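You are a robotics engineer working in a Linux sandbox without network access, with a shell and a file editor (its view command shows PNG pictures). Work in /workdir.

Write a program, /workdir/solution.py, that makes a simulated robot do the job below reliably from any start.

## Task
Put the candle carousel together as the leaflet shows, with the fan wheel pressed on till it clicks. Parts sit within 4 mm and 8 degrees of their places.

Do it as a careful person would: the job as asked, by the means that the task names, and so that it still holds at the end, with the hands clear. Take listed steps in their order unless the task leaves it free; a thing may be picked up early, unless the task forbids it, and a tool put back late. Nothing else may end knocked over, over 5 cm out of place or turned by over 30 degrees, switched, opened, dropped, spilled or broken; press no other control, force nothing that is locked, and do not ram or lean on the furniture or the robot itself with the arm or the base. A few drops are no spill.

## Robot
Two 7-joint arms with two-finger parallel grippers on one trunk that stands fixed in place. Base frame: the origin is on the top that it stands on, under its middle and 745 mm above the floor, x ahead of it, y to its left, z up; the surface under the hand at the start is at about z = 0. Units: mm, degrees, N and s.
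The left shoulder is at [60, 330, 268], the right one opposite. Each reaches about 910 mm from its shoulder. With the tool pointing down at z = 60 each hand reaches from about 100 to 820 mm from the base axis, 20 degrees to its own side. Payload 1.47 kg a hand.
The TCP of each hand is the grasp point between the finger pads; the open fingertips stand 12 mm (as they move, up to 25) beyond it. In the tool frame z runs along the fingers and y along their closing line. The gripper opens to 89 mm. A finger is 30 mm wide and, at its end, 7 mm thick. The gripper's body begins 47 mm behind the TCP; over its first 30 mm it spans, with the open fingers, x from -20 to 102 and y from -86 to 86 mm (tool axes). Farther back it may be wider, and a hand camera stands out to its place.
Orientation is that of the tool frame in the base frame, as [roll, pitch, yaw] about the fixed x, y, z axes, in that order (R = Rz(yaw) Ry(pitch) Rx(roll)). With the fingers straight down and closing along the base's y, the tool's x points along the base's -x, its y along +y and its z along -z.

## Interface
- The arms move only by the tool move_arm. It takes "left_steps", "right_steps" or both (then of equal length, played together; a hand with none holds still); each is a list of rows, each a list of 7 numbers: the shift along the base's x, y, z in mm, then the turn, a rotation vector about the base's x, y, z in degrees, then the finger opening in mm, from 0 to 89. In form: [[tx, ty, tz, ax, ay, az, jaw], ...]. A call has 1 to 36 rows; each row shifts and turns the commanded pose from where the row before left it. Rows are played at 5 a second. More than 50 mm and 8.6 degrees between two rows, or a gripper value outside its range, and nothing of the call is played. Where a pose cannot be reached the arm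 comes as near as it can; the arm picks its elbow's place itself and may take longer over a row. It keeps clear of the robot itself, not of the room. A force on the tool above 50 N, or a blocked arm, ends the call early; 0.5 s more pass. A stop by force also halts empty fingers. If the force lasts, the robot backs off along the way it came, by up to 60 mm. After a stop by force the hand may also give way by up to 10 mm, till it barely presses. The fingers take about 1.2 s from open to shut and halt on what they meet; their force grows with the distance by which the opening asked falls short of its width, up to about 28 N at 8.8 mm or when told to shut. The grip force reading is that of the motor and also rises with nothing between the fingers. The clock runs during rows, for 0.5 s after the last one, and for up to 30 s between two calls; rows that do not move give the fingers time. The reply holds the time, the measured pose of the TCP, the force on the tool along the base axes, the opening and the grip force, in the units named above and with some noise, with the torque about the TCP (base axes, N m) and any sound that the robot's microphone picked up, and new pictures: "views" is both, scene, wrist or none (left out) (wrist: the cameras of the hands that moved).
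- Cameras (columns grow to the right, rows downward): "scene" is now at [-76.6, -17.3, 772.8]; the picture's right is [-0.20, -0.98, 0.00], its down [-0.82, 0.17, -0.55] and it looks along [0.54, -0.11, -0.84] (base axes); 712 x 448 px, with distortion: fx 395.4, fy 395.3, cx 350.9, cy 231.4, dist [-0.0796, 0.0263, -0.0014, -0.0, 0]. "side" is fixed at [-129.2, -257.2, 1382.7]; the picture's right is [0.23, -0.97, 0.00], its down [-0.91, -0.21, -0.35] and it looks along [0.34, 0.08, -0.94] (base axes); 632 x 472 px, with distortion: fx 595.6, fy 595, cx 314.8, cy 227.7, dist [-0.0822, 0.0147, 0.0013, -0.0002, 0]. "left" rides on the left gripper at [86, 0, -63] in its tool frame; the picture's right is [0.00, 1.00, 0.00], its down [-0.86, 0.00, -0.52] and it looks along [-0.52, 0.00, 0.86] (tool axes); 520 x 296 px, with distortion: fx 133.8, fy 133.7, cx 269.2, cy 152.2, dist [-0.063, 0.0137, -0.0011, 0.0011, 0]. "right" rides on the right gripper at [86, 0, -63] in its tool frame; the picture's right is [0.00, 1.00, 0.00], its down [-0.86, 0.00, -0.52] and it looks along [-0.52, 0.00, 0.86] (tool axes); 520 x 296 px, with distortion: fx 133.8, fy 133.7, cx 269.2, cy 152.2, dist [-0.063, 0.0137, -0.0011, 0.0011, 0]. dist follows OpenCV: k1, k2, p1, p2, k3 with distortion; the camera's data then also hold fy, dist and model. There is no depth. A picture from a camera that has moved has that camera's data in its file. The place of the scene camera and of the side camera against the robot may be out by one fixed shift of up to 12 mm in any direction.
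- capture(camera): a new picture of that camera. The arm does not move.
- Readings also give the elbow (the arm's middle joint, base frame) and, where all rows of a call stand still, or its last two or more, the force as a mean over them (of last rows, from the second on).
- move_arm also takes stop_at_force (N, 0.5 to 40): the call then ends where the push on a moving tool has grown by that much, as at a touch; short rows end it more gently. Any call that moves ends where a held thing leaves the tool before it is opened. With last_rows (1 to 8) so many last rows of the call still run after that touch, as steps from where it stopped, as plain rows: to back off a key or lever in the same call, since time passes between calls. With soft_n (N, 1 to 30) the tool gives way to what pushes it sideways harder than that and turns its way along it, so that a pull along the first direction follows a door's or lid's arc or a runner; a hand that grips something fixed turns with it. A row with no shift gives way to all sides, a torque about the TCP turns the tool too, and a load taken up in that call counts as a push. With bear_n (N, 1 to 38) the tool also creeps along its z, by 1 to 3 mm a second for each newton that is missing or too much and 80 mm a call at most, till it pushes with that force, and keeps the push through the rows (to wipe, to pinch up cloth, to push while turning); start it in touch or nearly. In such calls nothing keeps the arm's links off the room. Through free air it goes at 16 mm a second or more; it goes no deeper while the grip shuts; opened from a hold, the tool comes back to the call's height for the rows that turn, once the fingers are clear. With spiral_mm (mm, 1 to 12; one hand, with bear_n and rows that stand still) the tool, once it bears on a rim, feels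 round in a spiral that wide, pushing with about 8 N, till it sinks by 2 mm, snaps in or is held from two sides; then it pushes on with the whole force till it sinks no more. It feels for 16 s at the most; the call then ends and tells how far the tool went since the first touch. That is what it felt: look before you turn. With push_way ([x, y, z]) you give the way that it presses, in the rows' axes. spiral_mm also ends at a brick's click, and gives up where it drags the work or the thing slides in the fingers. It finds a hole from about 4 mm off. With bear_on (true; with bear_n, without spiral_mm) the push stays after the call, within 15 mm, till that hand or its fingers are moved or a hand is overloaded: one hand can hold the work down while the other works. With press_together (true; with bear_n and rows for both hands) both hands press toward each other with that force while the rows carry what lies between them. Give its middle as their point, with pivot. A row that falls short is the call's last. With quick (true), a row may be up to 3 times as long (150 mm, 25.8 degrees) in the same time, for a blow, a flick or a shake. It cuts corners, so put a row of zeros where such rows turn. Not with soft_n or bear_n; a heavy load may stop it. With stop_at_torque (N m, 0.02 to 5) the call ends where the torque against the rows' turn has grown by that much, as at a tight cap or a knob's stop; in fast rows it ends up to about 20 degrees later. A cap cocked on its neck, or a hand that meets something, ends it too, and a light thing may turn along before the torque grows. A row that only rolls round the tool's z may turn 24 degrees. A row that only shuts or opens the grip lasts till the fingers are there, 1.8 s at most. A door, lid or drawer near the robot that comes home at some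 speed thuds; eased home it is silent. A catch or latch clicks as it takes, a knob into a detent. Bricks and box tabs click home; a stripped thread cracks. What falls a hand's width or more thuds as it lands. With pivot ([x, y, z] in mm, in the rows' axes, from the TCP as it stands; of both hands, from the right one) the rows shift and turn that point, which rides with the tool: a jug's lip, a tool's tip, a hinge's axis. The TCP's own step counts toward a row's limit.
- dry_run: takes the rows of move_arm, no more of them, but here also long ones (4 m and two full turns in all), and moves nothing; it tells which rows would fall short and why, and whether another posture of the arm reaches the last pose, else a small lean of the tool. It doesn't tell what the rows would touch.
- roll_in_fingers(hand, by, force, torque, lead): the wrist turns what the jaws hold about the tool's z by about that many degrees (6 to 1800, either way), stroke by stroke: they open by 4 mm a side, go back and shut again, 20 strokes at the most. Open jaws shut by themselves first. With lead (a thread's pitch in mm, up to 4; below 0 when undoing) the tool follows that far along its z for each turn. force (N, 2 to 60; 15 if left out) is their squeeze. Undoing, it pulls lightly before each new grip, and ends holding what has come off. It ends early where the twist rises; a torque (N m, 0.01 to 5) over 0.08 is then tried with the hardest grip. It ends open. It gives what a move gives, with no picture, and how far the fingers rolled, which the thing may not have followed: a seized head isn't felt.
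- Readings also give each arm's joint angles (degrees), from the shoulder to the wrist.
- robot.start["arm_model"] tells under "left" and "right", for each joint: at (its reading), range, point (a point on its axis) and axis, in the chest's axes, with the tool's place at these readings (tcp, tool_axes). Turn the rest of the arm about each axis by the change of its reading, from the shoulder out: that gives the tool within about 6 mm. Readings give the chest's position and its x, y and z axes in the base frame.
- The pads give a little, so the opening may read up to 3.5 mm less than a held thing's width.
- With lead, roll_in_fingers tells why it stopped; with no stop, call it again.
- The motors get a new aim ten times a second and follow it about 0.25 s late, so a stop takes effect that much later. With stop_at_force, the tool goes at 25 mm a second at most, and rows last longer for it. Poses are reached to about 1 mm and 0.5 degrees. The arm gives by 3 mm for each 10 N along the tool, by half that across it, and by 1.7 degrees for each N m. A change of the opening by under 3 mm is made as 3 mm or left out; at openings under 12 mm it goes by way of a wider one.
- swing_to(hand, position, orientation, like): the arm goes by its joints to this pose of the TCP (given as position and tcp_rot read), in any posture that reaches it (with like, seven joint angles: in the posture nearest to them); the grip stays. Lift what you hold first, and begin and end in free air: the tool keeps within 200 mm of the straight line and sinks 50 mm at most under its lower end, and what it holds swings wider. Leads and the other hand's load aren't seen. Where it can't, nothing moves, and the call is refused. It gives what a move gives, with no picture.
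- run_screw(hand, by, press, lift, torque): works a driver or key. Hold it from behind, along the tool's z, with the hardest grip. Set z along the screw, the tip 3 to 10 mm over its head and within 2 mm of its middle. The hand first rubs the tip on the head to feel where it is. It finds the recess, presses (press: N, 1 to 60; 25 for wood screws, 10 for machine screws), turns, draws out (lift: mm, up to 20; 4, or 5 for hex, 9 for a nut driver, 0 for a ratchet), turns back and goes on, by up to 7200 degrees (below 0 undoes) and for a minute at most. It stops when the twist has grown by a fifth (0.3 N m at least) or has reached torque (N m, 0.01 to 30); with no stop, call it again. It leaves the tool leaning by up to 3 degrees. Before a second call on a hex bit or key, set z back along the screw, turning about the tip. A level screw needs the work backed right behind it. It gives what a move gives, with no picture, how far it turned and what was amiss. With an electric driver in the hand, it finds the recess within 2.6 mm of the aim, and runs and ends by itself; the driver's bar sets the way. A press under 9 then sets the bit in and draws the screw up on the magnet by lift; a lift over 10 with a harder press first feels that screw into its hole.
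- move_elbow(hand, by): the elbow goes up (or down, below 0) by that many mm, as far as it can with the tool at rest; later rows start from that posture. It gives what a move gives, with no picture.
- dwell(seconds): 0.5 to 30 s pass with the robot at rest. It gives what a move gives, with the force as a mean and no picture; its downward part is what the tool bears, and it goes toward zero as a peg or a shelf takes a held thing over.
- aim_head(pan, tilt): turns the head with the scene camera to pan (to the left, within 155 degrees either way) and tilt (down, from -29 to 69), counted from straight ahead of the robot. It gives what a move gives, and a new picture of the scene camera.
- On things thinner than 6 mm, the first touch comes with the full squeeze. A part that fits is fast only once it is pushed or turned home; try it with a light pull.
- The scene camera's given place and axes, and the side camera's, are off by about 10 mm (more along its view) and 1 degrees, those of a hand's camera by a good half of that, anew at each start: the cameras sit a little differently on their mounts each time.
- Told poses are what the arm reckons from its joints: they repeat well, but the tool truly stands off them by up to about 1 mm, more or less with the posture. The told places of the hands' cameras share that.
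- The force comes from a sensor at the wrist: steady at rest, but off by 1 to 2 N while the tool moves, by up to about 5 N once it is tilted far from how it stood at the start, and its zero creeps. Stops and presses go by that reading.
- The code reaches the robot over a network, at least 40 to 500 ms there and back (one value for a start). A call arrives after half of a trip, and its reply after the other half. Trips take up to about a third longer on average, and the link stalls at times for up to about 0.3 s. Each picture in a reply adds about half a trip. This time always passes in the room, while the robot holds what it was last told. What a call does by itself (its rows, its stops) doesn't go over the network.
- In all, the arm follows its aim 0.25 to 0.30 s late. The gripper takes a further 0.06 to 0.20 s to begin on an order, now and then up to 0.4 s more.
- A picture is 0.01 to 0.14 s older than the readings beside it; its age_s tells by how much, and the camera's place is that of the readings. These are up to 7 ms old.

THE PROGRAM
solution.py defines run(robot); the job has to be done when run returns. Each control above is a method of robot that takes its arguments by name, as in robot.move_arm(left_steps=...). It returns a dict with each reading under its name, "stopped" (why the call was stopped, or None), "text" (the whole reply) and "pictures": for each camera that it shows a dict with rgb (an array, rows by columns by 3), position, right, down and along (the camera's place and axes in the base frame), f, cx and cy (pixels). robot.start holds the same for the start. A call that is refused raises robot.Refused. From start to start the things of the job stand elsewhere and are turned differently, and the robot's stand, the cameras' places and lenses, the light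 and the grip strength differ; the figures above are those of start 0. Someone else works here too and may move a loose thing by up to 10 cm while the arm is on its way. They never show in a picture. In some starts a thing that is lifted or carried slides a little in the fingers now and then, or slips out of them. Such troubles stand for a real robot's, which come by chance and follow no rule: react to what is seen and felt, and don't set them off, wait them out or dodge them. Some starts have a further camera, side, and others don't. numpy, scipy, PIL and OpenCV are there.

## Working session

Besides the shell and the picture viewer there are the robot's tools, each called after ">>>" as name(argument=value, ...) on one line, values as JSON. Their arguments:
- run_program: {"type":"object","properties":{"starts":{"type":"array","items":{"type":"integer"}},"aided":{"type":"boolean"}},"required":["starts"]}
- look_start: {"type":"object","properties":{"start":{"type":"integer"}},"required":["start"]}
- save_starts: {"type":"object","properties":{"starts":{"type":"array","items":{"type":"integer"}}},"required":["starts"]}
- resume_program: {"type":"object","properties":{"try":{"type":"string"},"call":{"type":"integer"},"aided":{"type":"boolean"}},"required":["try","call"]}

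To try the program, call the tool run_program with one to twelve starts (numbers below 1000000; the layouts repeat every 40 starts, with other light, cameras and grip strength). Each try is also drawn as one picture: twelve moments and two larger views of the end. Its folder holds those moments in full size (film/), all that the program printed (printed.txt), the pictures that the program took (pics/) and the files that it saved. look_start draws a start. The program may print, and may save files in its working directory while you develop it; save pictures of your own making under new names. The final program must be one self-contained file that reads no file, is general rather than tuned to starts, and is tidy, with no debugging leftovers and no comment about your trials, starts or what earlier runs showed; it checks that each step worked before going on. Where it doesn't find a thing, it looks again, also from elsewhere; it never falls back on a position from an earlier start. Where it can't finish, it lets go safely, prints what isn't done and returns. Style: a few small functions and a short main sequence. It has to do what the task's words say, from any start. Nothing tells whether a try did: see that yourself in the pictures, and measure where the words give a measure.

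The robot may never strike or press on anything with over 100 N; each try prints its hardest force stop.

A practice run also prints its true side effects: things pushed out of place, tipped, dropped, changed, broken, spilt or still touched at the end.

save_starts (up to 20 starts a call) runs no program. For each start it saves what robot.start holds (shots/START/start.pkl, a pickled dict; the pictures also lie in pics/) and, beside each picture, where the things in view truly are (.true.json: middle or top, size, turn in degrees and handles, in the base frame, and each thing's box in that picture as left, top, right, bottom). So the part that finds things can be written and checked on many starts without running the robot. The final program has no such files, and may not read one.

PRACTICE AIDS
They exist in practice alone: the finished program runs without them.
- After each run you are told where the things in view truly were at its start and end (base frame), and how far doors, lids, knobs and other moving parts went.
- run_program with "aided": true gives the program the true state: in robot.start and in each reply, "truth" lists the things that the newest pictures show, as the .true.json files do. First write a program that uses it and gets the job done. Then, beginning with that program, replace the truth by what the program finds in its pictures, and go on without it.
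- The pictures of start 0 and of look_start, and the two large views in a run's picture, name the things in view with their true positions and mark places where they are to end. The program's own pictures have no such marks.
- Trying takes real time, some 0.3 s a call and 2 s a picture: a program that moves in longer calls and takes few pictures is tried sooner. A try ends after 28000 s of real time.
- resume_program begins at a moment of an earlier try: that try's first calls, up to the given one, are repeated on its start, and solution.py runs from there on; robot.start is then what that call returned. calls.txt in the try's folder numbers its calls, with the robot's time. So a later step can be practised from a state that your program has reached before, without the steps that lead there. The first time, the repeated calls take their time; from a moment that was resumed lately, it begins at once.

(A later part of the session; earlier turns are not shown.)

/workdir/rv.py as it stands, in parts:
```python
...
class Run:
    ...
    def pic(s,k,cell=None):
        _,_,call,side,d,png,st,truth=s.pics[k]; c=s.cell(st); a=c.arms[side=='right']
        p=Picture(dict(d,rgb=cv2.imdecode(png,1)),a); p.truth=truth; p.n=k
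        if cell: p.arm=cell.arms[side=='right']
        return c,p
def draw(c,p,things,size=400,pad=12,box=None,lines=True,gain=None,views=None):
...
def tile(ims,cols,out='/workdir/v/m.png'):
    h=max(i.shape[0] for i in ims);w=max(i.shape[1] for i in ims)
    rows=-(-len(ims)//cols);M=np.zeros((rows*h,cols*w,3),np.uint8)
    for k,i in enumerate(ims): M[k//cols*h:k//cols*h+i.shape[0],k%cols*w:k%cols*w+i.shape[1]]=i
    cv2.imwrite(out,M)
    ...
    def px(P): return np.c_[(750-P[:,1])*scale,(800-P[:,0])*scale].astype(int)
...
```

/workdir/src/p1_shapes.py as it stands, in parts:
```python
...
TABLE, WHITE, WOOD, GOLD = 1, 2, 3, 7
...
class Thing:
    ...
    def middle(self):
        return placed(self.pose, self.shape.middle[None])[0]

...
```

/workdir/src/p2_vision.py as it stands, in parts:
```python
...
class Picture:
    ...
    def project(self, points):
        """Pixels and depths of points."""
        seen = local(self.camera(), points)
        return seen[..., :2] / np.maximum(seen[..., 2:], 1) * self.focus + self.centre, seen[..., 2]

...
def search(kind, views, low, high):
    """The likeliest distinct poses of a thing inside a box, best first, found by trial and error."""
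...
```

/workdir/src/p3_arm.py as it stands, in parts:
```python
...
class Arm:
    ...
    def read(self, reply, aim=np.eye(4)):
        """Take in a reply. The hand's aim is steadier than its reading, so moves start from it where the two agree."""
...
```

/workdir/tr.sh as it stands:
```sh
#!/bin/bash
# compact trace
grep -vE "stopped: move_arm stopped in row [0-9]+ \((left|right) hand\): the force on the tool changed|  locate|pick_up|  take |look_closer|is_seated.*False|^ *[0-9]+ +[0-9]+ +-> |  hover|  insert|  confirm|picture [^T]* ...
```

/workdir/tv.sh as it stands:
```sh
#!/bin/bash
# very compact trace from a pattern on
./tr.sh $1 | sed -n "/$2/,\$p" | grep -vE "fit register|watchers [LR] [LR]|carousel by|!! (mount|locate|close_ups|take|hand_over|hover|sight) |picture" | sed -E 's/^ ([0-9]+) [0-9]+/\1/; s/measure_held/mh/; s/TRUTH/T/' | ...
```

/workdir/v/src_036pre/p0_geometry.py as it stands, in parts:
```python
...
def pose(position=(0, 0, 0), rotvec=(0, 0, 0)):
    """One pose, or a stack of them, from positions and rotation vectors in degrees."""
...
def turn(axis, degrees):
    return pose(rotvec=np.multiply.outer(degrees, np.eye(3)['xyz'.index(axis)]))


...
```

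>>> run_program(starts=[210,211,212,213,214,215,216,217,218,219,240], aided=false)

```text
start 210: the program ran to its end; ended at 1982 s after 874 calls; force stops 0; side effects: none; picture: runs/037_start210/film.png
truly, at the start (base frame, mm): carousel base middle [345.0, -60.0, 9.0], turned -90.0 degrees; red turntable middle [470.0, 130.0, 87.0], turned -90.0 degrees; wooden fir middle [212.0, -64.0, 31.0], turned -88.0 degrees; wooden snowman middle [258.0, 267.0, 28.0], turned -46.0 degrees; wooden bell middle [394.0, 351.0, 25.0], turned 22.0 degrees; turned post middle [500.0, 225.0, 71.0], turned -90.0 degrees; red candle middle [368.0, 105.0, 41.0], turned -90.0 degrees; turned post middle [470.0, 280.0, 71.0], turned -90.0 degrees; red candle middle [368.0, 165.0, 41.0], turned -90.0 degrees; turned post middle [435.0, 225.0, 71.0], turned -90.0 degrees; red candle middle [368.0, 225.0, 41.0], turned -90.0 degrees; green crown piece middle [347.0, -253.0, 31.0], turned -30.0 degrees; fan vane middle [300.0, -402.0, 29.0], turned 90.0 degrees; fan vane middle [344.0, -402.0, 29.0], turned 90.0 degrees; fan vane middle [258.0, -493.0, 9.0], turned 165.0 degrees; fan vane middle [434.0, -429.0, 17.0], turned -8.0 degrees
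truly, at the end (base frame, mm): carousel base middle [345.0, -60.0, 9.0], turned -90.0 degrees; red turntable middle [345.0, -60.0, 84.0], turned -91.0 degrees; wooden fir middle [360.0, -87.0, 56.0], turned -49.0 degrees; wooden snowman middle [361.0, -34.0, 53.0], turned 3.0 degrees; wooden bell middle [315.0, -60.0, 49.0], turned -162.0 degrees; turned post middle [313.0, -116.0, 68.0], turned -134.0 degrees; red candle middle [386.0, 12.0, 41.0], turned -114.0 degrees; turned post middle [313.0, -5.0, 68.0], turned 11.0 degrees; red candle middle [386.0, -133.0, 41.0], turned -96.0 degrees; turned post middle [409.0, -60.0, 68.0], turned -140.0 degrees; red candle middle [262.0, -60.0, 41.0], turned 132.0 degrees; green crown piece middle [338.0, -72.0, 123.0], turned -30.0 degrees; fan vane middle [346.0, -128.0, 181.0], turned -90.0 degrees; fan vane middle [287.0, -95.0, 181.0], turned -149.0 degrees; fan vane middle [345.0, 8.0, 181.0], turned 90.0 degrees; fan vane middle [405.0, -94.0, 181.0], turned -30.0 degrees
Trouble: the crown slipped out
Trouble: there is no room to grip the vane
Trouble: there is no room to grip the vane
The carousel is complete.
calls 874 pics 179 real 1143 cpu 134 built 19

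start 211: the program ran to its end; ended at 1761 s after 797 calls; force stops 0; side effects: none; picture: runs/037_start211/film.png
truly, at the start (base frame, mm): carousel base middle [295.0, -110.0, 9.0], turned -90.0 degrees; red turntable middle [420.0, 80.0, 87.0], turned -90.0 degrees; wooden fir middle [243.0, -6.0, 18.0], turned -121.0 degrees; wooden snowman middle [177.0, 41.0, 28.0], turned -2.0 degrees; wooden bell middle [419.0, 315.0, 25.0], turned 126.0 degrees; turned post middle [450.0, 175.0, 71.0], turned -90.0 degrees; red candle middle [318.0, 55.0, 41.0], turned -90.0 degrees; turned post middle [420.0, 230.0, 71.0], turned -90.0 degrees; red candle middle [318.0, 115.0, 41.0], turned -90.0 degrees; turned post middle [385.0, 175.0, 71.0], turned -90.0 degrees; red candle middle [318.0, 175.0, 41.0], turned -90.0 degrees; green crown piece middle [297.0, -303.0, 31.0], turned -30.0 degrees; fan vane middle [409.0, -577.0, 9.0], turned -116.0 degrees; fan vane middle [294.0, -452.0, 29.0], turned 90.0 degrees; fan vane middle [202.0, -529.0, 9.0], turned -55.0 degrees; fan vane middle [382.0, -452.0, 29.0], turned 90.0 degrees
truly, at the end (base frame, mm): carousel base middle [295.0, -110.0, 9.0], turned -90.0 degrees; red turntable middle [295.0, -110.0, 84.0], turned -93.0 degrees; wooden fir middle [310.0, -138.0, 56.0], turned 138.0 degrees; wooden snowman middle [312.0, -84.0, 53.0], turned -25.0 degrees; wooden bell middle [265.0, -109.0, 49.0], turned -60.0 degrees; turned post middle [359.0, -111.0, 68.0], turned -76.0 degrees; red candle middle [337.0, -183.0, 41.0], turned -98.0 degrees; turned post middle [263.0, -55.0, 68.0], turned 125.0 degrees; red candle middle [337.0, -38.0, 41.0], turned -95.0 degrees; turned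 post middle [263.0, -166.0, 68.0], turned 152.0 degrees; red candle middle [212.0, -110.0, 41.0], turned 144.0 degrees; green crown piece middle [309.0, -110.0, 123.0], turned -90.0 degrees; fan vane middle [355.0, -77.0, 181.0], turned 29.0 degrees; fan vane middle [236.0, -143.0, 181.0], turned -151.0 degrees; fan vane middle [237.0, -76.0, 181.0], turned 149.0 degrees; fan vane middle [295.0, -178.0, 181.0], turned -91.0 degrees
The carousel is complete.
calls 797 pics 164 real 1047 cpu 120 built 19

start 212: the program ran to its end; ended at 1925 s after 855 calls; force stops 0; side effects: none; picture: runs/037_start212/film.png
truly, at the start (base frame, mm): carousel base middle [388.0, -60.0, 9.0], turned -88.0 degrees; red turntable middle [470.0, 130.0, 87.0], turned -90.0 degrees; wooden fir middle [552.0, 182.0, 31.0], turned 150.0 degrees; wooden snowman middle [213.0, 5.0, 28.0], turned 154.0 degrees; wooden bell middle [241.0, 73.0, 25.0], turned 19.0 degrees; turned post middle [500.0, 225.0, 71.0], turned -90.0 degrees; red candle middle [368.0, 105.0, 41.0], turned -90.0 degrees; turned post middle [470.0, 280.0, 71.0], turned -90.0 degrees; red candle middle [368.0, 165.0, 41.0], turned -90.0 degrees; turned post middle [435.0, 225.0, 71.0], turned -90.0 degrees; red candle middle [368.0, 225.0, 41.0], turned -90.0 degrees; green crown piece middle [347.0, -253.0, 31.0], turned -30.0 degrees; fan vane middle [300.0, -402.0, 29.0], turned 90.0 degrees; fan vane middle [344.0, -402.0, 29.0], turned 90.0 degrees; fan vane middle [467.0, -476.0, 21.0], turned 95.0 degrees; fan vane middle [376.0, -529.0, 9.0], turned -112.0 degrees
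truly, at the end (base frame, mm): carousel base middle [389.0, -60.0, 9.0], turned -88.0 degrees; red turntable middle [389.0, -60.0, 84.0], turned -88.0 degrees; wooden fir middle [405.0, -86.0, 56.0], turned 34.0 degrees; wooden snowman middle [403.0, -32.0, 53.0], turned 155.0 degrees; wooden bell middle [358.0, -61.0, 49.0], turned -66.0 degrees; turned post middle [358.0, -117.0, 68.0], turned -142.0 degrees; red candle middle [428.0, 13.0, 41.0], turned -92.0 degrees; turned post middle [355.0, -6.0, 68.0], turned 15.0 degrees; red candle middle [432.0, -131.0, 41.0], turned -99.0 degrees; turned post middle [452.0, -58.0, 68.0], turned -153.0 degrees; red candle middle [305.0, -63.0, 41.0], turned 147.0 degrees; green crown piece middle [403.0, -59.0, 123.0], turned -88.0 degrees; fan vane middle [392.0, -127.0, 181.0], turned -87.0 degrees; fan vane middle [332.0, -96.0, 181.0], turned -147.0 degrees; fan vane middle [449.0, -91.0, 181.0], turned -27.0 degrees; fan vane middle [386.0, 8.0, 181.0], turned 92.0 degrees
The carousel is complete.
calls 855 pics 177 real 1099 cpu 122 built 19

start 213: the program ran to its end; ended at 1805 s after 937 calls; force stops 0; side effects: none; picture: runs/037_start213/film.png
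truly, at the start (base frame, mm): carousel base middle [341.0, -112.0, 9.0], turned -92.0 degrees; red turntable middle [470.0, 80.0, 87.0], turned -90.0 degrees; wooden fir middle [279.0, 308.0, 31.0], turned 63.0 degrees; wooden snowman middle [220.0, 199.0, 28.0], turned -49.0 degrees; wooden bell middle [403.0, 293.0, 25.0], turned -71.0 degrees; turned post middle [500.0, 175.0, 71.0], turned -90.0 degrees; red candle middle [368.0, 55.0, 41.0], turned -90.0 degrees; turned post middle [470.0, 230.0, 71.0], turned -90.0 degrees; red candle middle [368.0, 115.0, 41.0], turned -90.0 degrees; turned post middle [435.0, 175.0, 71.0], turned -90.0 degrees; red candle middle [368.0, 175.0, 41.0], turned -90.0 degrees; green crown piece middle [347.0, -303.0, 31.0], turned -30.0 degrees; fan vane middle [300.0, -452.0, 29.0], turned 90.0 degrees; fan vane middle [306.0, -560.0, 9.0], turned -172.0 degrees; fan vane middle [388.0, -452.0, 29.0], turned 90.0 degrees; fan vane middle [432.0, -452.0, 29.0], turned 90.0 degrees
truly, at the end (base frame, mm): carousel base middle [341.0, -112.0, 9.0], turned -92.0 degrees; red turntable middle [341.0, -111.0, 84.0], turned -92.0 degrees; wooden fir middle [356.0, -139.0, 56.0], turned -10.0 degrees; wooden snowman middle [358.0, -85.0, 53.0], turned 67.0 degrees; wooden bell middle [310.0, -110.0, 49.0], turned 82.0 degrees; turned post middle [307.0, -165.0, 68.0], turned -145.0 degrees; red candle middle [380.0, -185.0, 41.0], turned -103.0 degrees; turned post middle [312.0, -55.0, 68.0], turned 12.0 degrees; red candle middle [386.0, -41.0, 41.0], turned -93.0 degrees; turned post middle [405.0, -114.0, 68.0], turned -151.0 degrees; red candle middle [258.0, -108.0, 41.0], turned 138.0 degrees; green crown piece middle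 [355.0, -112.0, 123.0], turned -92.0 degrees; fan vane middle [281.0, -143.0, 181.0], turned -152.0 degrees; fan vane middle [399.0, -147.0, 181.0], turned -32.0 degrees; fan vane middle [338.0, -179.0, 181.0], turned -93.0 degrees; fan vane middle [283.0, -76.0, 181.0], turned 148.0 degrees
Trouble: the vane does not go in
The carousel is complete.
calls 937 pics 181 real 1182 cpu 123 built 19

start 214: the program ran to its end; ended at 2591 s after 1345 calls; force stops 0; side effects: none; picture: runs/037_start214/film.png
truly, at the start (base frame, mm): carousel base middle [329.0, -59.0, 9.0], turned -179.0 degrees; red turntable middle [470.0, 130.0, 87.0], turned -90.0 degrees; wooden fir middle [148.0, 111.0, 11.0], turned 70.0 degrees; wooden snowman middle [493.0, 328.0, 28.0], turned 104.0 degrees; wooden bell middle [233.0, 164.0, 10.0], turned -93.0 degrees; turned post middle [500.0, 225.0, 71.0], turned -90.0 degrees; red candle middle [368.0, 105.0, 41.0], turned -90.0 degrees; turned post middle [470.0, 280.0, 71.0], turned -90.0 degrees; red candle middle [368.0, 165.0, 41.0], turned -90.0 degrees; turned post middle [435.0, 225.0, 71.0], turned -90.0 degrees; red candle middle [368.0, 225.0, 41.0], turned -90.0 degrees; green crown piece middle [347.0, -253.0, 31.0], turned -30.0 degrees; fan vane middle [333.0, -492.0, 9.0], turned 178.0 degrees; fan vane middle [211.0, -420.0, 9.0], turned 81.0 degrees; fan vane middle [388.0, -402.0, 29.0], turned 90.0 degrees; fan vane middle [432.0, -402.0, 29.0], turned 90.0 degrees
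truly, at the end (base frame, mm): carousel base middle [329.0, -59.0, 9.0], turned -179.0 degrees; red turntable middle [329.0, -59.0, 84.0], turned -61.0 degrees; wooden fir middle [356.0, -75.0, 56.0], turned -103.0 degrees; wooden snowman middle [330.0, -28.0, 53.0], turned 95.0 degrees; wooden bell middle [302.0, -74.0, 49.0], turned 135.0 degrees; turned post middle [384.0, -26.0, 68.0], turned -58.0 degrees; red candle middle [402.0, -99.0, 41.0], turned -73.0 degrees; turned post middle [273.0, -29.0, 68.0], turned 112.0 degrees; red candle middle [328.0, 24.0, 41.0], turned -60.0 degrees; turned post middle [330.0, -123.0, 68.0], turned 179.0 degrees; red candle middle [257.0, -102.0, 41.0], turned 140.0 degrees; green crown piece middle [341.0, -52.0, 123.0], turned -59.0 degrees; fan vane middle [397.0, -60.0, 181.0], turned -1.0 degrees; fan vane middle [362.0, 0.0, 181.0], turned 60.0 degrees; fan vane middle [295.0, -118.0, 181.0], turned -120.0 degrees; fan vane middle [261.0, -59.0, 181.0], turned 180.0 degrees
Trouble: no free way for the left hand
Trouble: no finial is to be seen
Trouble: no finial is to be seen
Trouble: no finial is to be seen
Trouble: no finial is to be seen
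Trouble: no finial is to be seen
Trouble: no finial is to be seen
Trouble: no finial is to be seen
Trouble: the other hand cannot take the finial
The carousel is complete.
calls 1345 pics 381 real 1571 cpu 256 built 19

start 215: the program ran to its end; ended at 1669 s after 846 calls; force stops 0; side effects: none; picture: runs/037_start215/film.png
truly, at the start (base frame, mm): carousel base middle [343.0, -57.0, 9.0], turned -89.0 degrees; red turntable middle [467.0, 123.0, 87.0], turned -90.0 degrees; wooden fir middle [494.0, -87.0, 31.0], turned 128.0 degrees; wooden snowman middle [238.0, 250.0, 28.0], turned -90.0 degrees; wooden bell middle [229.0, 121.0, 10.0], turned 76.0 degrees; turned post middle [497.0, 218.0, 71.0], turned -90.0 degrees; red candle middle [365.0, 97.0, 41.0], turned -90.0 degrees; turned post middle [467.0, 273.0, 71.0], turned -90.0 degrees; red candle middle [365.0, 157.0, 41.0], turned -90.0 degrees; turned post middle [432.0, 217.0, 71.0], turned -90.0 degrees; red candle middle [365.0, 217.0, 41.0], turned -90.0 degrees; green crown piece middle [347.0, -253.0, 31.0], turned -30.0 degrees; fan vane middle [433.0, -529.0, 9.0], turned -91.0 degrees; fan vane middle [635.0, -386.0, 9.0], turned -14.0 degrees; fan vane middle [345.0, -431.0, 30.0], turned -121.0 degrees; fan vane middle [203.0, -441.0, 9.0], turned -178.0 degrees
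truly, at the end (base frame, mm): carousel base middle [343.0, -57.0, 9.0], turned -89.0 degrees; red turntable middle [343.0, -57.0, 84.0], turned -89.0 degrees; wooden fir middle [360.0, -83.0, 56.0], turned -159.0 degrees; wooden snowman middle [358.0, -30.0, 53.0], turned -33.0 degrees; wooden bell middle [313.0, -57.0, 49.0], turned -88.0 degrees; turned post middle [312.0, -113.0, 68.0], turned -139.0 degrees; red candle middle [386.0, -129.0, 41.0], turned -95.0 degrees; turned post middle [311.0, -2.0, 68.0], turned -34.0 degrees; red candle middle [384.0, 16.0, 41.0], turned -85.0 degrees; turned post middle [407.0, -56.0, 68.0], turned -152.0 degrees; red candle middle [260.0, -58.0, 41.0], turned 148.0 degrees; green crown piece middle [337.0, -45.0, 123.0], turned 31.0 degrees; fan vane middle [402.0, -22.0, 181.0], turned 31.0 degrees; fan vane middle [342.0, 11.0, 181.0], turned 91.0 degrees; fan vane middle [345.0, -125.0, 181.0], turned -89.0 degrees; fan vane middle [284.0, -24.0, 181.0], turned 151.0 degrees
The carousel is complete.
calls 846 pics 178 real 1076 cpu 126 built 19

start 216: the program ran to its end; ended at 1563 s after 800 calls; force stops 0; side effects: none; picture: runs/037_start216/film.png
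truly, at the start (base frame, mm): carousel base middle [331.0, -64.0, 9.0], turned -87.0 degrees; red turntable middle [415.0, 424.0, 80.0], turned -86.0 degrees; wooden fir middle [478.0, 48.0, 31.0], turned -120.0 degrees; wooden snowman middle [218.0, 225.0, 11.0], turned -98.0 degrees; wooden bell middle [564.0, 311.0, 25.0], turned 24.0 degrees; turned post middle [500.0, 225.0, 71.0], turned -90.0 degrees; red candle middle [368.0, 105.0, 41.0], turned -90.0 degrees; turned post middle [470.0, 280.0, 71.0], turned -90.0 degrees; red candle middle [368.0, 165.0, 41.0], turned -90.0 degrees; turned post middle [435.0, 225.0, 71.0], turned -90.0 degrees; red candle middle [368.0, 225.0, 41.0], turned -90.0 degrees; green crown piece middle [347.0, -253.0, 31.0], turned -30.0 degrees; fan vane middle [253.0, -417.0, 15.0], turned -25.0 degrees; fan vane middle [344.0, -402.0, 29.0], turned 90.0 degrees; fan vane middle [388.0, -402.0, 29.0], turned 90.0 degrees; fan vane middle [438.0, -522.0, 9.0], turned -147.0 degrees
truly, at the end (base frame, mm): carousel base middle [332.0, -64.0, 9.0], turned -87.0 degrees; red turntable middle [332.0, -64.0, 84.0], turned 151.0 degrees; wooden fir middle [348.0, -91.0, 56.0], turned -96.0 degrees; wooden snowman middle [347.0, -37.0, 53.0], turned 105.0 degrees; wooden bell middle [301.0, -64.0, 49.0], turned -179.0 degrees; turned post middle [303.0, -121.0, 68.0], turned -134.0 degrees; red candle middle [377.0, -134.0, 41.0], turned -97.0 degrees; turned post middle [297.0, -10.0, 68.0], turned -35.0 degrees; red candle middle [369.0, 10.0, 41.0], turned -96.0 degrees; turned post middle [396.0, -61.0, 68.0], turned -131.0 degrees; red candle middle [249.0, -68.0, 41.0], turned 143.0 degrees; green crown piece middle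 [324.0, -52.0, 123.0], turned 33.0 degrees; fan vane middle [393.0, -95.0, 181.0], turned -27.0 degrees; fan vane middle [274.0, -101.0, 181.0], turned -147.0 degrees; fan vane middle [335.0, -132.0, 181.0], turned -87.0 degrees; fan vane middle [389.0, -27.0, 181.0], turned 33.0 degrees
Trouble: the other hand cannot take the vane
The carousel is complete.
calls 800 pics 165 real 980 cpu 114 built 19

start 217: the program ran to its end; ended at 2045 s after 867 calls; force stops 0; side effects: none; picture: runs/037_start217/film.png
truly, at the start (base frame, mm): carousel base middle [307.0, -60.0, 9.0], turned -83.0 degrees; red turntable middle [470.0, 130.0, 87.0], turned -90.0 degrees; wooden fir middle [473.0, 357.0, 31.0], turned 53.0 degrees; wooden snowman middle [350.0, 355.0, 28.0], turned -76.0 degrees; wooden bell middle [512.0, 38.0, 25.0], turned 129.0 degrees; turned post middle [500.0, 225.0, 71.0], turned -90.0 degrees; red candle middle [368.0, 105.0, 41.0], turned -90.0 degrees; turned post middle [470.0, 280.0, 71.0], turned -90.0 degrees; red candle middle [368.0, 165.0, 41.0], turned -90.0 degrees; turned post middle [435.0, 225.0, 71.0], turned -90.0 degrees; red candle middle [368.0, 225.0, 41.0], turned -90.0 degrees; green crown piece middle [347.0, -253.0, 31.0], turned -30.0 degrees; fan vane middle [277.0, -389.0, 12.0], turned 177.0 degrees; fan vane middle [435.0, -508.0, 9.0], turned 147.0 degrees; fan vane middle [207.0, -485.0, 11.0], turned 165.0 degrees; fan vane middle [596.0, -442.0, 9.0], turned 51.0 degrees
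truly, at the end (base frame, mm): carousel base middle [307.0, -60.0, 9.0], turned -83.0 degrees; red turntable middle [307.0, -60.0, 84.0], turned -81.0 degrees; wooden fir middle [326.0, -84.0, 56.0], turned -20.0 degrees; wooden snowman middle [319.0, -31.0, 53.0], turned -35.0 degrees; wooden bell middle [277.0, -65.0, 49.0], turned 97.0 degrees; turned post middle [370.0, -52.0, 68.0], turned -80.0 degrees; red candle middle [358.0, -126.0, 41.0], turned -89.0 degrees; turned post middle [268.0, -9.0, 68.0], turned 118.0 degrees; red candle middle [339.0, 17.0, 41.0], turned -88.0 degrees; turned post middle [283.0, -119.0, 68.0], turned 160.0 degrees; red candle middle [224.0, -70.0, 41.0], turned 136.0 degrees; green crown piece middle [298.0, -49.0, 123.0], turned 37.0 degrees; fan vane middle [298.0, 7.0, 181.0], turned 98.0 degrees; fan vane middle [361.0, -18.0, 181.0], turned 38.0 degrees; fan vane middle [245.0, -34.0, 181.0], turned 158.0 degrees; fan vane middle [370.0, -85.0, 181.0], turned -21.0 degrees
Trouble: the other hand cannot take the finial
The carousel is complete.
calls 867 pics 173 real 1239 cpu 153 built 19

start 218: the program ran to its end; ended at 1457 s after 776 calls; force stops 0; side effects: none; picture: runs/037_start218/film.png
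truly, at the start (base frame, mm): carousel base middle [286.0, -53.0, 9.0], turned -85.0 degrees; red turntable middle [478.0, -15.0, 80.0], turned 2.0 degrees; wooden fir middle [582.0, 217.0, 31.0], turned -141.0 degrees; wooden snowman middle [262.0, 329.0, 28.0], turned 62.0 degrees; wooden bell middle [366.0, 352.0, 10.0], turned -48.0 degrees; turned post middle [500.0, 225.0, 71.0], turned -90.0 degrees; red candle middle [368.0, 105.0, 41.0], turned -90.0 degrees; turned post middle [470.0, 280.0, 71.0], turned -90.0 degrees; red candle middle [368.0, 165.0, 41.0], turned -90.0 degrees; turned post middle [435.0, 225.0, 71.0], turned -90.0 degrees; red candle middle [368.0, 225.0, 41.0], turned -90.0 degrees; green crown piece middle [340.0, -274.0, 31.0], turned -36.0 degrees; fan vane middle [278.0, -418.0, 29.0], turned 84.0 degrees; fan vane middle [322.0, -423.0, 29.0], turned 84.0 degrees; fan vane middle [203.0, -471.0, 6.0], turned -120.0 degrees; fan vane middle [410.0, -431.0, 29.0], turned 84.0 degrees
truly, at the end (base frame, mm): carousel base middle [286.0, -53.0, 9.0], turned -85.0 degrees; red turntable middle [287.0, -53.0, 84.0], turned 34.0 degrees; wooden fir middle [304.0, -79.0, 56.0], turned 95.0 degrees; wooden snowman middle [300.0, -26.0, 53.0], turned 86.0 degrees; wooden bell middle [256.0, -56.0, 49.0], turned 123.0 degrees; turned post middle [350.0, -47.0, 68.0], turned -73.0 degrees; red candle middle [321.0, 22.0, 41.0], turned -89.0 degrees; turned post middle [249.0, -1.0, 68.0], turned 120.0 degrees; red candle middle [334.0, -121.0, 41.0], turned -102.0 degrees; turned post middle [259.0, -111.0, 68.0], turned 151.0 degrees; red candle middle [203.0, -61.0, 41.0], turned 145.0 degrees; green crown piece middle [279.0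, -42.0, 123.0], turned 35.0 degrees; fan vane middle [231.0, -92.0, 181.0], turned -146.0 degrees; fan vane middle [292.0, -121.0, 181.0], turned -86.0 degrees; fan vane middle [282.0, 14.0, 181.0], turned 94.0 degrees; fan vane middle [225.0, -24.0, 181.0], turned 154.0 degrees
Trouble: there is no room to grip the vane
The carousel is complete.
calls 776 pics 160 real 908 cpu 102 built 19

start 219: the program ran to its end; ended at 1784 s after 962 calls; force stops 0; side effects: none; picture: runs/037_start219/film.png
truly, at the start (base frame, mm): carousel base middle [345.0, -60.0, 9.0], turned -90.0 degrees; red turntable middle [612.0, 246.0, 80.0], turned 83.0 degrees; wooden fir middle [339.0, 328.0, 31.0], turned 115.0 degrees; wooden snowman middle [486.0, 361.0, 11.0], turned 174.0 degrees; wooden bell middle [211.0, 156.0, 25.0], turned -161.0 degrees; turned post middle [493.0, 209.0, 71.0], turned -93.0 degrees; red candle middle [354.0, 96.0, 41.0], turned -93.0 degrees; turned post middle [466.0, 265.0, 71.0], turned -93.0 degrees; red candle middle [357.0, 156.0, 41.0], turned -93.0 degrees; turned post middle [428.0, 212.0, 71.0], turned -93.0 degrees; red candle middle [361.0, 216.0, 41.0], turned -93.0 degrees; green crown piece middle [347.0, -253.0, 31.0], turned -30.0 degrees; fan vane middle [340.0, -501.0, 9.0], turned -176.0 degrees; fan vane middle [575.0, -498.0, 9.0], turned -10.0 degrees; fan vane middle [388.0, -402.0, 29.0], turned 90.0 degrees; fan vane middle [622.0, -321.0, 9.0], turned -12.0 degrees
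truly, at the end (base frame, mm): carousel base middle [345.0, -60.0, 9.0], turned -90.0 degrees; red turntable middle [346.0, -60.0, 84.0], turned 31.0 degrees; wooden fir middle [361.0, -87.0, 56.0], turned 49.0 degrees; wooden snowman middle [361.0, -33.0, 53.0], turned 73.0 degrees; wooden bell middle [315.0, -61.0, 49.0], turned 86.0 degrees; turned post middle [313.0, -115.0, 68.0], turned -147.0 degrees; red candle middle [387.0, 12.0, 41.0], turned -92.0 degrees; turned post middle [313.0, -4.0, 68.0], turned -1.0 degrees; red candle middle [387.0, -132.0, 41.0], turned -102.0 degrees; turned post middle [409.0, -60.0, 68.0], turned -139.0 degrees; red candle middle [262.0, -60.0, 41.0], turned 138.0 degrees; green crown piece middle [359.0, -60.0, 123.0], turned -89.0 degrees; fan vane middle [345.0, 8.0, 181.0], turned 91.0 degrees; fan vane middle [346.0, -128.0, 181.0], turned -89.0 degrees; fan vane middle [287.0, -94.0, 181.0], turned -150.0 degrees; fan vane middle [287.0, -27.0, 181.0], turned 151.0 degrees
Trouble: the other hand cannot take the vane
Trouble: the other hand cannot take the vane
The carousel is complete.
calls 962 pics 180 real 1146 cpu 152 built 19

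start 240: the program ran to its end; ended at 1411 s after 771 calls; force stops 0; side effects: none; picture: runs/037_start240/film.png
truly, at the start (base frame, mm): carousel base middle [324.0, -53.0, 9.0], turned -88.0 degrees; red turntable middle [470.0, 130.0, 87.0], turned -90.0 degrees; wooden fir middle [259.0, 93.0, 31.0], turned -85.0 degrees; wooden snowman middle [365.0, 319.0, 28.0], turned -110.0 degrees; wooden bell middle [254.0, 138.0, 25.0], turned -90.0 degrees; turned post middle [500.0, 225.0, 71.0], turned -90.0 degrees; red candle middle [368.0, 105.0, 41.0], turned -90.0 degrees; turned post middle [470.0, 280.0, 71.0], turned -90.0 degrees; red candle middle [368.0, 165.0, 41.0], turned -90.0 degrees; turned post middle [435.0, 225.0, 71.0], turned -90.0 degrees; red candle middle [368.0, 225.0, 41.0], turned -90.0 degrees; green crown piece middle [340.0, -242.0, 31.0], turned -29.0 degrees; fan vane middle [397.0, -528.0, 9.0], turned -81.0 degrees; fan vane middle [340.0, -391.0, 29.0], turned 91.0 degrees; fan vane middle [384.0, -390.0, 29.0], turned 91.0 degrees; fan vane middle [608.0, -436.0, 9.0], turned -36.0 degrees
truly, at the end (base frame, mm): carousel base middle [324.0, -53.0, 9.0], turned -88.0 degrees; red turntable middle [324.0, -54.0, 84.0], turned -87.0 degrees; wooden fir middle [341.0, -79.0, 56.0], turned 34.0 degrees; wooden snowman middle [338.0, -26.0, 53.0], turned -139.0 degrees; wooden bell middle [293.0, -55.0, 49.0], turned 148.0 degrees; turned post middle [293.0, -110.0, 68.0], turned -139.0 degrees; red candle middle [367.0, -124.0, 41.0], turned -98.0 degrees; turned post middle [290.0, 1.0, 68.0], turned -38.0 degrees; red candle middle [363.0, 20.0, 41.0], turned -97.0 degrees; turned post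 middle [388.0, -51.0, 68.0], turned -138.0 degrees; red candle middle [240.0, -56.0, 41.0], turned 142.0 degrees; green crown piece middle [317.0, -42.0, 123.0], turned 32.0 degrees; fan vane middle [384.0, -86.0, 181.0], turned -28.0 degrees; fan vane middle [266.0, -90.0, 181.0], turned -148.0 degrees; fan vane middle [326.0, -121.0, 181.0], turned -88.0 degrees; fan vane middle [322.0, 14.0, 181.0], turned 92.0 degrees
The carousel is complete.
calls 771 pics 162 real 930 cpu 110 built 19
```

```bash
cd /workdir; cp -r src v/src_037; grep -l leant runs/037_*/trace.txt; grep -n "finial" runs/037_start214/trace.txt | cut -c1-200 | head -50; echo; ./tv.sh 037_start213 "mount vane" | grep -B8 -A12 "does not go in"
```

```text
124: 181  378       find base[328.3 -59.   -0.    0.   -0.   31.1] s0.58 turntable[328.3 -59.    4.5  -0.   -0.   89.5] s1.00 fir[354.6 -74.4  25.    0.    0.  -30.5] s1.00 -690.00 740.00 570.00 -> va
165: 220  420       levelled finial[ 404.4 -101.3   13.9   10.2  -14.1  -85.3] s-0.59 -> finial[ 404.4 -101.3   13.9   10.2  -14.1  -85.3] s-0.59
166: 220  422       find bell finial vane[ 215.9 -468.6    5.   -76.3   -4.    81.6] s0.87 vane[ 523.9 -417.6   19.6   14.9   12.3   31.8] s0.66 vane[ 379.8 -481.5    4.2  -76.    -4.4  178. ] s0.54 -
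167: 220  422     look_closer finial[ 252.   161.    31.5  171.6  -49.9 -174.1] s0.54
170: 230  429       levelled finial[ 253.1  164.2   28.1  176.3  -55.2 -174.6] s0.39 -> finial[ 253.1  164.2   28.1  176.3  -55.2 -174.6] s0.39
172: 230  431       find finial bell vane[ 215.9 -468.6    5.   -76.3   -4.    81.6] s0.87 vane[ 523.9 -417.6   19.6   14.9   12.3   31.8] s0.66 vane[ 379.8 -481.5    4.2  -76.    -4.4  178. ] s0.54 -
731: 773 1020 mount finial
732: 773 1020   locate finial
761: 835 1076     !! locate no finial is to be seen
762: 835 1076   !! mount no finial is to be seen
763: 835 1076 mount finial
764: 835 1076   locate finial
793: 893 1127     !! locate no finial is to be seen
794: 893 1127   !! mount no finial is to be seen
795: 893 1127 mount finial
796: 893 1127   locate finial
810: 922 1153       find vane[338.8 -42.  168.    0.   -0.   59.1] s1.00 vane[318.8 -41.7 168.   -0.   -0.  119.1] s1.00 vane[348.5 -59.5 168.    0.   -0.   -0.9] s1.00 -690.00 740.00 570.00 -> finial
811: 922 1153     look_closer finial[ 292.3  -75.3   72.8    2.4   -7.1 -100.3] s0.36
814: 927 1159       levelled finial[ 284.7  -73.7   73.2   -5.2   -4.9 -100.4] s-0.59 -> finial[ 284.7  -71.9   72.6   -0.    -0.  -100.1] s-0.59
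815: 927 1160       find finial vane[338.8 -42.  168.    0.   -0.   59.1] s1.00 vane[318.8 -41.7 168.   -0.   -0.  119.1] s1.00 vane[348.5 -59.5 168.    0.   -0.   -0.9] s1.00 -> 
830: 960 1187     !! locate no finial is to be seen
831: 960 1187   !! mount no finial is to be seen
832: 960 1187 mount finial
833: 960 1187   locate finial
861:1016 1237       find vane[338.8 -42.  168.    0.   -0.   59.1] s1.00 vane[318.8 -41.7 168.   -0.   -0.  119.1] s1.00 vane[348.5 -59.5 168.    0.   -0.   -0.9] s1.00 -690.00 740.00 570.00 -> finial
862:1016 1237     look_closer finial[294.2 -71.4  80.2  -1.7  -5.4  58.5] s0.41
865:1024 1245       levelled finial[288.3 -75.9  86.6  -2.   -4.1  58.8] s-0.20 -> finial[286.4 -77.3  86.8  -0.   -0.   60.2] s-0.20
866:1024 1245       find finial vane[338.8 -42.  168.    0.   -0.   59.1] s1.00 vane[318.8 -41.7 168.   -0.   -0.  119.1] s1.00 vane[348.5 -59.5 168.    0.   -0.   -0.9] s1.00 -> 
867:1024 1245     !! locate no finial is to be seen
868:1024 1245   !! mount no finial is to be seen
869:1024 1245 mount finial
870:1024 1245   locate finial
899:1084 1299     !! locate no finial is to be seen
900:1084 1299   !! mount no finial is to be seen
901:1084 1299 mount finial
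902:1084 1299   locate finial
931:1142 1348     !! locate no finial is to be seen
932:1142 1348   !! mount no finial is to be seen
933:1142 1348 mount finial
934:1142 1348   locate finial
963:1200 1401     !! locate no finial is to be seen
964:1200 1401   !! mount no finial is to be seen
965:1200 1401 mount finial
966:1200 1401   locate finial
980:1229 1427       find vane[338.8 -42.  168.    0.   -0.   59.1] s1.00 vane[318.8 -41.7 168.   -0.   -0.  119.1] s1.00 vane[348.5 -59.5 168.    0.   -0.   -0.9] s1.00 -690.00 740.00 570.00 -> finial
981:1229 1427     look_closer finial[296.3 -69.8 108.9  11.2  -0.8 -73.5] s0.46
984:1238 1433       levelled finial[292.7 -72.3 106.2   9.3  -1.8 -73.8] s-0.67 -> finial[287.7 -69.6 108.3   0.   -0.  -72.2] s-0.67
985:1238 1434       find finial vane[338.8 -42.  168.    0.   -0.   59.1] s1.00 vane[318.8 -41.7 168.   -0.   -0.  119.1] s1.00 vane[348.5 -59.5 168.    0.   -0.   -0.9] s1.00 -> 
999:1268 1460       find vane[338.8 -42.  168.    0.   -0.   59.1] s1.00 vane[318.8 -41.7 168.   -0.   -0.  119.1] s1.00 vane[348.5 -59.5 168.    0.   -0.   -0.9] s1.00 -690.00 740.00 570.00 -> finial
1000:1268 1460     look_closer finial[380.3 344.   -2.1  30.2 -17.6  37. ] s0.29

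588 fit take [-0.4 0.3 0. 0. 0. 0.2] 0.74
591 hold R w10.0 [-0.3 0.4 0. 0. 0. 0.2] 
599 hold R w10.0 [0.4 0.3 1.3 0. 0.4 0. ] 
mh-> 599 feel_peg R [358.3 -122.5 168. 0. 0. -32.5]
604 hold R w10.0 [-0. 0. 2.2 0. 0. 0. ] 
10.00 608 hold R w10.0 [-1. 0.2 0.2 0. 0.9 0. ] 
mh-> 9.27 9.01 9.71 9.83 9.43 9.82 9.83 632 hold R w10.0 [0.5 0.2 0.6 0. 0.3 0. ] 
mh-> 9.50 5.78 9.80 10.18 9.88 10.10 10.18 4.15 9.98 9.78 5.36 4.72 9.86 10.36 10.10 10.20 10.20 10.12 10.40 10.16 10.20 10.1
mh-> 709 !! insert the vane does not go in
709 mount vane
719 hold R w10.0 [-0.4 0. 0.4 0. 0.2 0.2] 
mh-> 719 feel_peg R [341.1 -91.2 168. 0. 0. 88.3]
0.59 728 seen vane[340.9 -90.8 168.4 0. 0. 88.3] s0.67
728 SEATED
728 mount vane
741 seen vane[581.7 -403.6 3.9 -76.3 -4.2 -91. ] s0.77
741 plan -> cost 9.7 w14 tip[56.2 5.4 16. ] z[-0.2 1. 0. ] lean 6 R
746 fit take [-0.3 0.1 0. 0. 0. 0.5] 0.56
749 hold R w13.2 [-0.2 0.4 0.6 -11.9 0.1 1.6] 
750 hand_over R vane
759 hold R w13.2 [-1.3 0.6 1.1 0.2 2.3 0.2] 
```

```bash
cd /workdir; sed -n '124p;160,176p;1000,1030p' runs/037_start214/trace.txt | sed -E 's/ +/ /g' | cut -c1-1300; cat a7.py a1.py
```

```text
 181 378 find base[328.3 -59. -0. 0. -0. 31.1] s0.58 turntable[328.3 -59. 4.5 -0. -0. 89.5] s1.00 fir[354.6 -74.4 25. 0. 0. -30.5] s1.00 -690.00 740.00 570.00 -> vane[ 431.6 -449.9 17.6 -1.7 -0.2 89.8] s0.96 vane[ 476.5 -449.7 16.3 -2.8 -1. 90.2] s0.95 vane[ 387.3 -450. 17.9 -1.8 0.1 89.5] s0.92 vane[ 215.9 -468.6 5. -76.3 -4. 81.6] s0.87 crown[ 339. -264.6 36.9 -0.4 1.5 -179.9] s0.82 wheel[ 469.6 -260. 46. 0.4 0.6 29.8] s0.73 post[435.2 224.5 9.3 0.1 -0.6 46.2] s0.72 post[469.4 279.5 6.3 0.5 -0.2 163.1] s0.69 candle[368.1 222.8 3.4 -0.9 -0.3 -10.5] s0.69 post[500. 224.9 7. -0.1 0.1 -16.1] s0.67 candle[ 369.4 165.6 3.5 0.2 1.9 -125.8] s0.67 vane[ 523.9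 -417.6 19.6 14.9 12.3 31.8] s0.66 candle[368.3 105.7 0.1 0.2 -1.1 45.1] s0.63 snowman[ 493.7 327.3 -0.5 0.6 -0.9 -133.8] s0.62 vane[ 379.8 -481.5 4.2 -76. -4.4 178. ] s0.54 finial[ 252. 161. 31.5 171.6 -49.9 -174.1] s0.54 bell[ 404.4 -101.2 11.9 18.3 -16.3 -84. ] s0.25
 213 415 locate bell
 213 415 look_closer bell[ 404.4 -101.2 11.9 18.3 -16.3 -84. ] s0.25
 218 419 picture 56 R [ 391. -101.7 117.7 180. 30.1 16.1] 
 220 420 picture 57 R [396.1 -91.5 118.7 179.9 29.8 -63.7] 
 220 420 levelled bell[ 402.6 -100.6 9.4 11.8 -11.4 -87.5] s-0.37 -> bell[ 402.6 -100.6 9.4 11.8 -11.4 -87.5] s-0.37
 220 420 levelled finial[ 404.4 -101.3 13.9 10.2 -14.1 -85.3] s-0.59 -> finial[ 404.4 -101.3 13.9 10.2 -14.1 -85.3] s-0.59
 220 422 find bell finial vane[ 215.9 -468.6 5. -76.3 -4. 81.6] s0.87 vane[ 523.9 -417.6 19.6 14.9 12.3 31.8] s0.66 vane[ 379.8 -481.5 4.2 -76. -4.4 178. ] s0.54 -> 
 220 422 look_closer finial[ 252. 161. 31.5 171.6 -49.9 -174.1] s0.54
 226 427 picture 58 L [ 235.8 171.6 100.3 -179.8 29.9 -96. ] 
 230 429 picture 59 L [ 227.2 159.1 100. -179.8 30.1 23.8] 
 230 429 levelled finial[ 253.1 164.2 28.1 176.3 -55.2 -174.6] s0.39 -> finial[ 253.1 164.2 28.1 176.3 -55.2 -174.6] s0.39
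 230 429 levelled bell[248.9 157.5 29.5 171.1 -48.3 179.1] s-0.03 -> bell[248.9 157.5 29.5 171.1 -48.3 179.1] s-0.03
 230 431 find finial bell vane[ 215.9 -468.6 5. -76.3 -4. 81.6] s0.87 vane[ 523.9 -417.6 19.6 14.9 12.3 31.8] s0.66 vane[ 379.8 -481.5 4.2 -76. -4.4 178. ] s0.54 -> bell[ 257.3 166.9 13.5 -100.6 -38.5 103.1] s0.60
 230 431 levelled bell[ 257.3 166.9 13.5 -100.6 -38.5 103.1] s0.60 -> bell[ 257.3 166.9 13.5 -100.6 -38.5 103.1] s0.60
 230 431 -> bell[ 257.3 166.9 13.5 -100.6 -38.5 103.1] s0.60
 230 431 -> bell[ 257.3 166.9 13.5 -100.6 -38.5 103.1] s0.60
 230 431 is_seated bell[ 257.3 166.9 13.5 -100.6 -38.5 103.1] s0.60 -> False
1268 1460 look_closer finial[380.3 344. -2.1 30.2 -17.6 37. ] s0.29
1273 1464 picture 370 L [ 385.4 324.2 97.8 -180. 30.2 112.9] 
1277 1466 picture 371 L [ 372.9 330.5 98. -179.9 29.8 12.9] 
1277 1466 levelled finial[378.8 342.2 -0.4 27.2 -12.1 41. ] s-0.11 -> finial[378.8 342.2 -0.4 27.2 -12.1 41. ] s-0.11
1277 1467 find finial vane[338.8 -42. 168. 0. -0. 59.1] s1.00 vane[318.8 -41.7 168. -0. -0. 119.1] s1.00 vane[348.5 -59.5 168. 0. -0. -0.9] s1.00 -> finial[379.6 305.2 7. -86. 54.8 2.6] s0.63
1277 1467 levelled finial[379.6 305.2 7. -86. 54.8 2.6] s0.63 -> finial[379.6 305.2 7. -86. 54.8 2.6] s0.63
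1277 1467 -> finial[379.6 305.2 7. -86. 54.8 2.6] s0.63
1277 1467 -> finial[379.6 305.2 7. -86. 54.8 2.6] s0.63
1277 1467 is_seated finial[379.6 305.2 7. -86. 54.8 2.6] s0.63 -> False
1277 1467 pick_up finial[379.6 305.2 7. -86. 54.8 2.6] s0.63 finial
1277 1481 plan_pick finial[379.6 305.2 7. -86. 54.8 2.6] s0.63 finial -> cost 2.4 w17 tip[-6.7 -0. 32. ] z[-1. -0. -0.] lean 2 L
1277 1481 take L finial[379.6 305.2 7. -86. 54.8 2.6] s0.63 cost 2.4 w17 tip[-6.7 -0. 32. ] z[-1. -0. -0.] lean 2
1282 1490 picture 372 L [ 380. 334.6 71.8 -179.8 2.4 -90.6] 
1282 1490 fit take [ 0. 0. 0. -0. 0. -0.4] 0.43
1285 1493 hold L w17.0 [ -0. -0. 0. 144.9 -0.8 -0.1] 
1286 1495 hover L finial
1286 1495 hand_over L finial
1286 1497 put_down L
1290 1504 stopped: move_arm stopped in row 21 (left hand): the force on the tool changed by as much as was asked; the commanded pose now lies on the row's line, as far along as t
1292 1506 !! hand_over the other hand cannot take the finial
1292 1506 !! mount the other hand cannot take the finial
1292 1506 mount finial
1292 1506 locate finial
1292 1506 look_closer finial[172.5 104.1 4.7 38.3 -70.9 -65. ] s0.63
1296 1508 picture 373 L [ 148.2 121.4 92.2 -179.9 29.9 -71.2] 
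1300 1511 picture 374 L [ 142.8 111.6 91.8 -179.8 29.9 8.6] 
1300 1511 levelled finial[ 172.6 105.5 6.6 79.1 -76.4 -107.5] s0.60 -> finial[ 172.6 105.5 6.6 79.1 -76.4 -107.5] s0.60
1300 1511 -> finial[ 172.6 105.5 6.6 79.1 -76.4 -107.5] s0.60
1300 1511 -> finial[ 172.6 105.5 6.6 79.1 -76.4 -107.5] s0.60
1300 1511 is_seated finial[ 172.6 105.5 6.6 79.1 -76.4 -107.5] s0.60 -> False
1300 1511 pick_up finial[ 172.6 105.5 6.6 79.1 -76.4 -107.5] s0.60 finial
from rv import *
import sys
r=Run(sys.argv[1]); ks=[int(k) for k in sys.argv[2].split(',')]
ims=[]
for k in ks:
    c,p=r.pic(k); im=p.rgb[::-1,::-1,::-1].astype(float); im=(255*(im/np.percentile(im,99.5)).clip(0,1)**.8).astype(np.uint8).copy(); cv2.putText(im,str(k),(3,14),0,.5,(255,255,255)); ims.append(im)
tile(ims,3)
from rv import *
import sys
r=Run(sys.argv[1]); ks=[int(k) for k in sys.argv[2].split(',')]; kinds=sys.argv[3].split(',') if len(sys.argv)>3 else ['wheel','vane']
ims=[]
for k in ks:
    c,p=r.pic(k); th=[t for t in c.built+[a.held for a in c.arms if a.held] if t.kind in kinds]
    ims.append(draw(c,p,th,size=int(sys.argv[4]) if len(sys.argv)>4 else 420,pad=25))
tile(ims,min(3,len(ims)))
```

```bash
cd /workdir; export OMP_NUM_THREADS=1; sed -n '732,761p' runs/037_start214/trace.txt | sed -E 's/ +/ /g' | cut -c1-100 | head -16; cat > a35.py <<'EOF'
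from rv import *
import re
r=Run('037_start214'); tr=open('runs/037_start214/trace.txt').read().split('\n')
ks=[int(re.search(r'picture (\d+)',l)[1]) for l in tr[732:761] if 'picture' in l and ' L ' in l]
ks=[1,2,3,4,5,6]+ks[:6]+[370,371]
fin=Thing('finial',pose((379.6,305.2,7))@turn('z',2.6)@turn('y',54.8)@turn('x',-86)); ims=[]
for k in ks:
    c,p=r.pic(k); px=p.project(fin.middle()[None])[0][0]
    if not(0<px[0]<520 and 0<px[1]<296): continue
    im=draw(c,p,[fin],size=200,pad=0,box=[px-18,px+18],lines=False)
    lo=np.maximum(px-18,0).astype(int); hi=np.minimum(px+18,p.size).astype(int)
    g=cv2.resize(p.shares[GOLD][lo[1]:hi[1],lo[0]:hi[0]],im.shape[1::-1],interpolation=0)[::-1,::-1]
    ims.append(np.vstack([im,np.dstack([g]*3)]))
tile(ims,7)
EOF
python a35.py
```

```text
 773 1020 locate finial
 777 1024 picture 172 L [ 254. -6.2 274. -179.8 -0.1 -128.5] 
 779 1026 picture 173 L [439.7 20.6 273.9 179.9 0.1 -40.3] 
 781 1027 picture 174 L [451.4 184.1 273.9 179.9 -0.1 -95.8] 
 783 1029 picture 175 L [ 289.1 191.1 273.4 -179.8 0.1 -114.6] 
 786 1031 picture 176 L [ 208.7 389.6 274.1 -180. -0.1 -108.3] 
 789 1033 picture 177 L [497.8 383.2 273.8 179.9 0. -64.3] 
 794 1037 picture 178 R [ 285.2 -118. 273.9 -179.9 -0.3 119.5] 
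 796 1039 picture 179 R [ 451.9 -130.1 273.6 180. 0. 98. ] 
 798 1041 picture 180 R [ 468.8 -324.6 273.8 180. -0.2 69.8] 
 801 1043 picture 181 R [ 214.1 -324. 273.8 -179.9 0.2 53.4] 
 803 1044 picture 182 R [ 287. -495.6 273.8 -179.9 0. 97.2] 
 805 1046 picture 183 R [ 415.5 -524.2 273.4 180. -0.1 55. ] 
 805 1046 find_parts 
 805 1049 find vane[338.8 -42. 168. 0. -0. 59.1] s1.00 vane[318.8 -41.7 168. -0. -0. 119.1] s1.00 va
 809 1052 picture 184 L [ 273.8 15.7 273.9 -180. -0.1 -56.6] 
```

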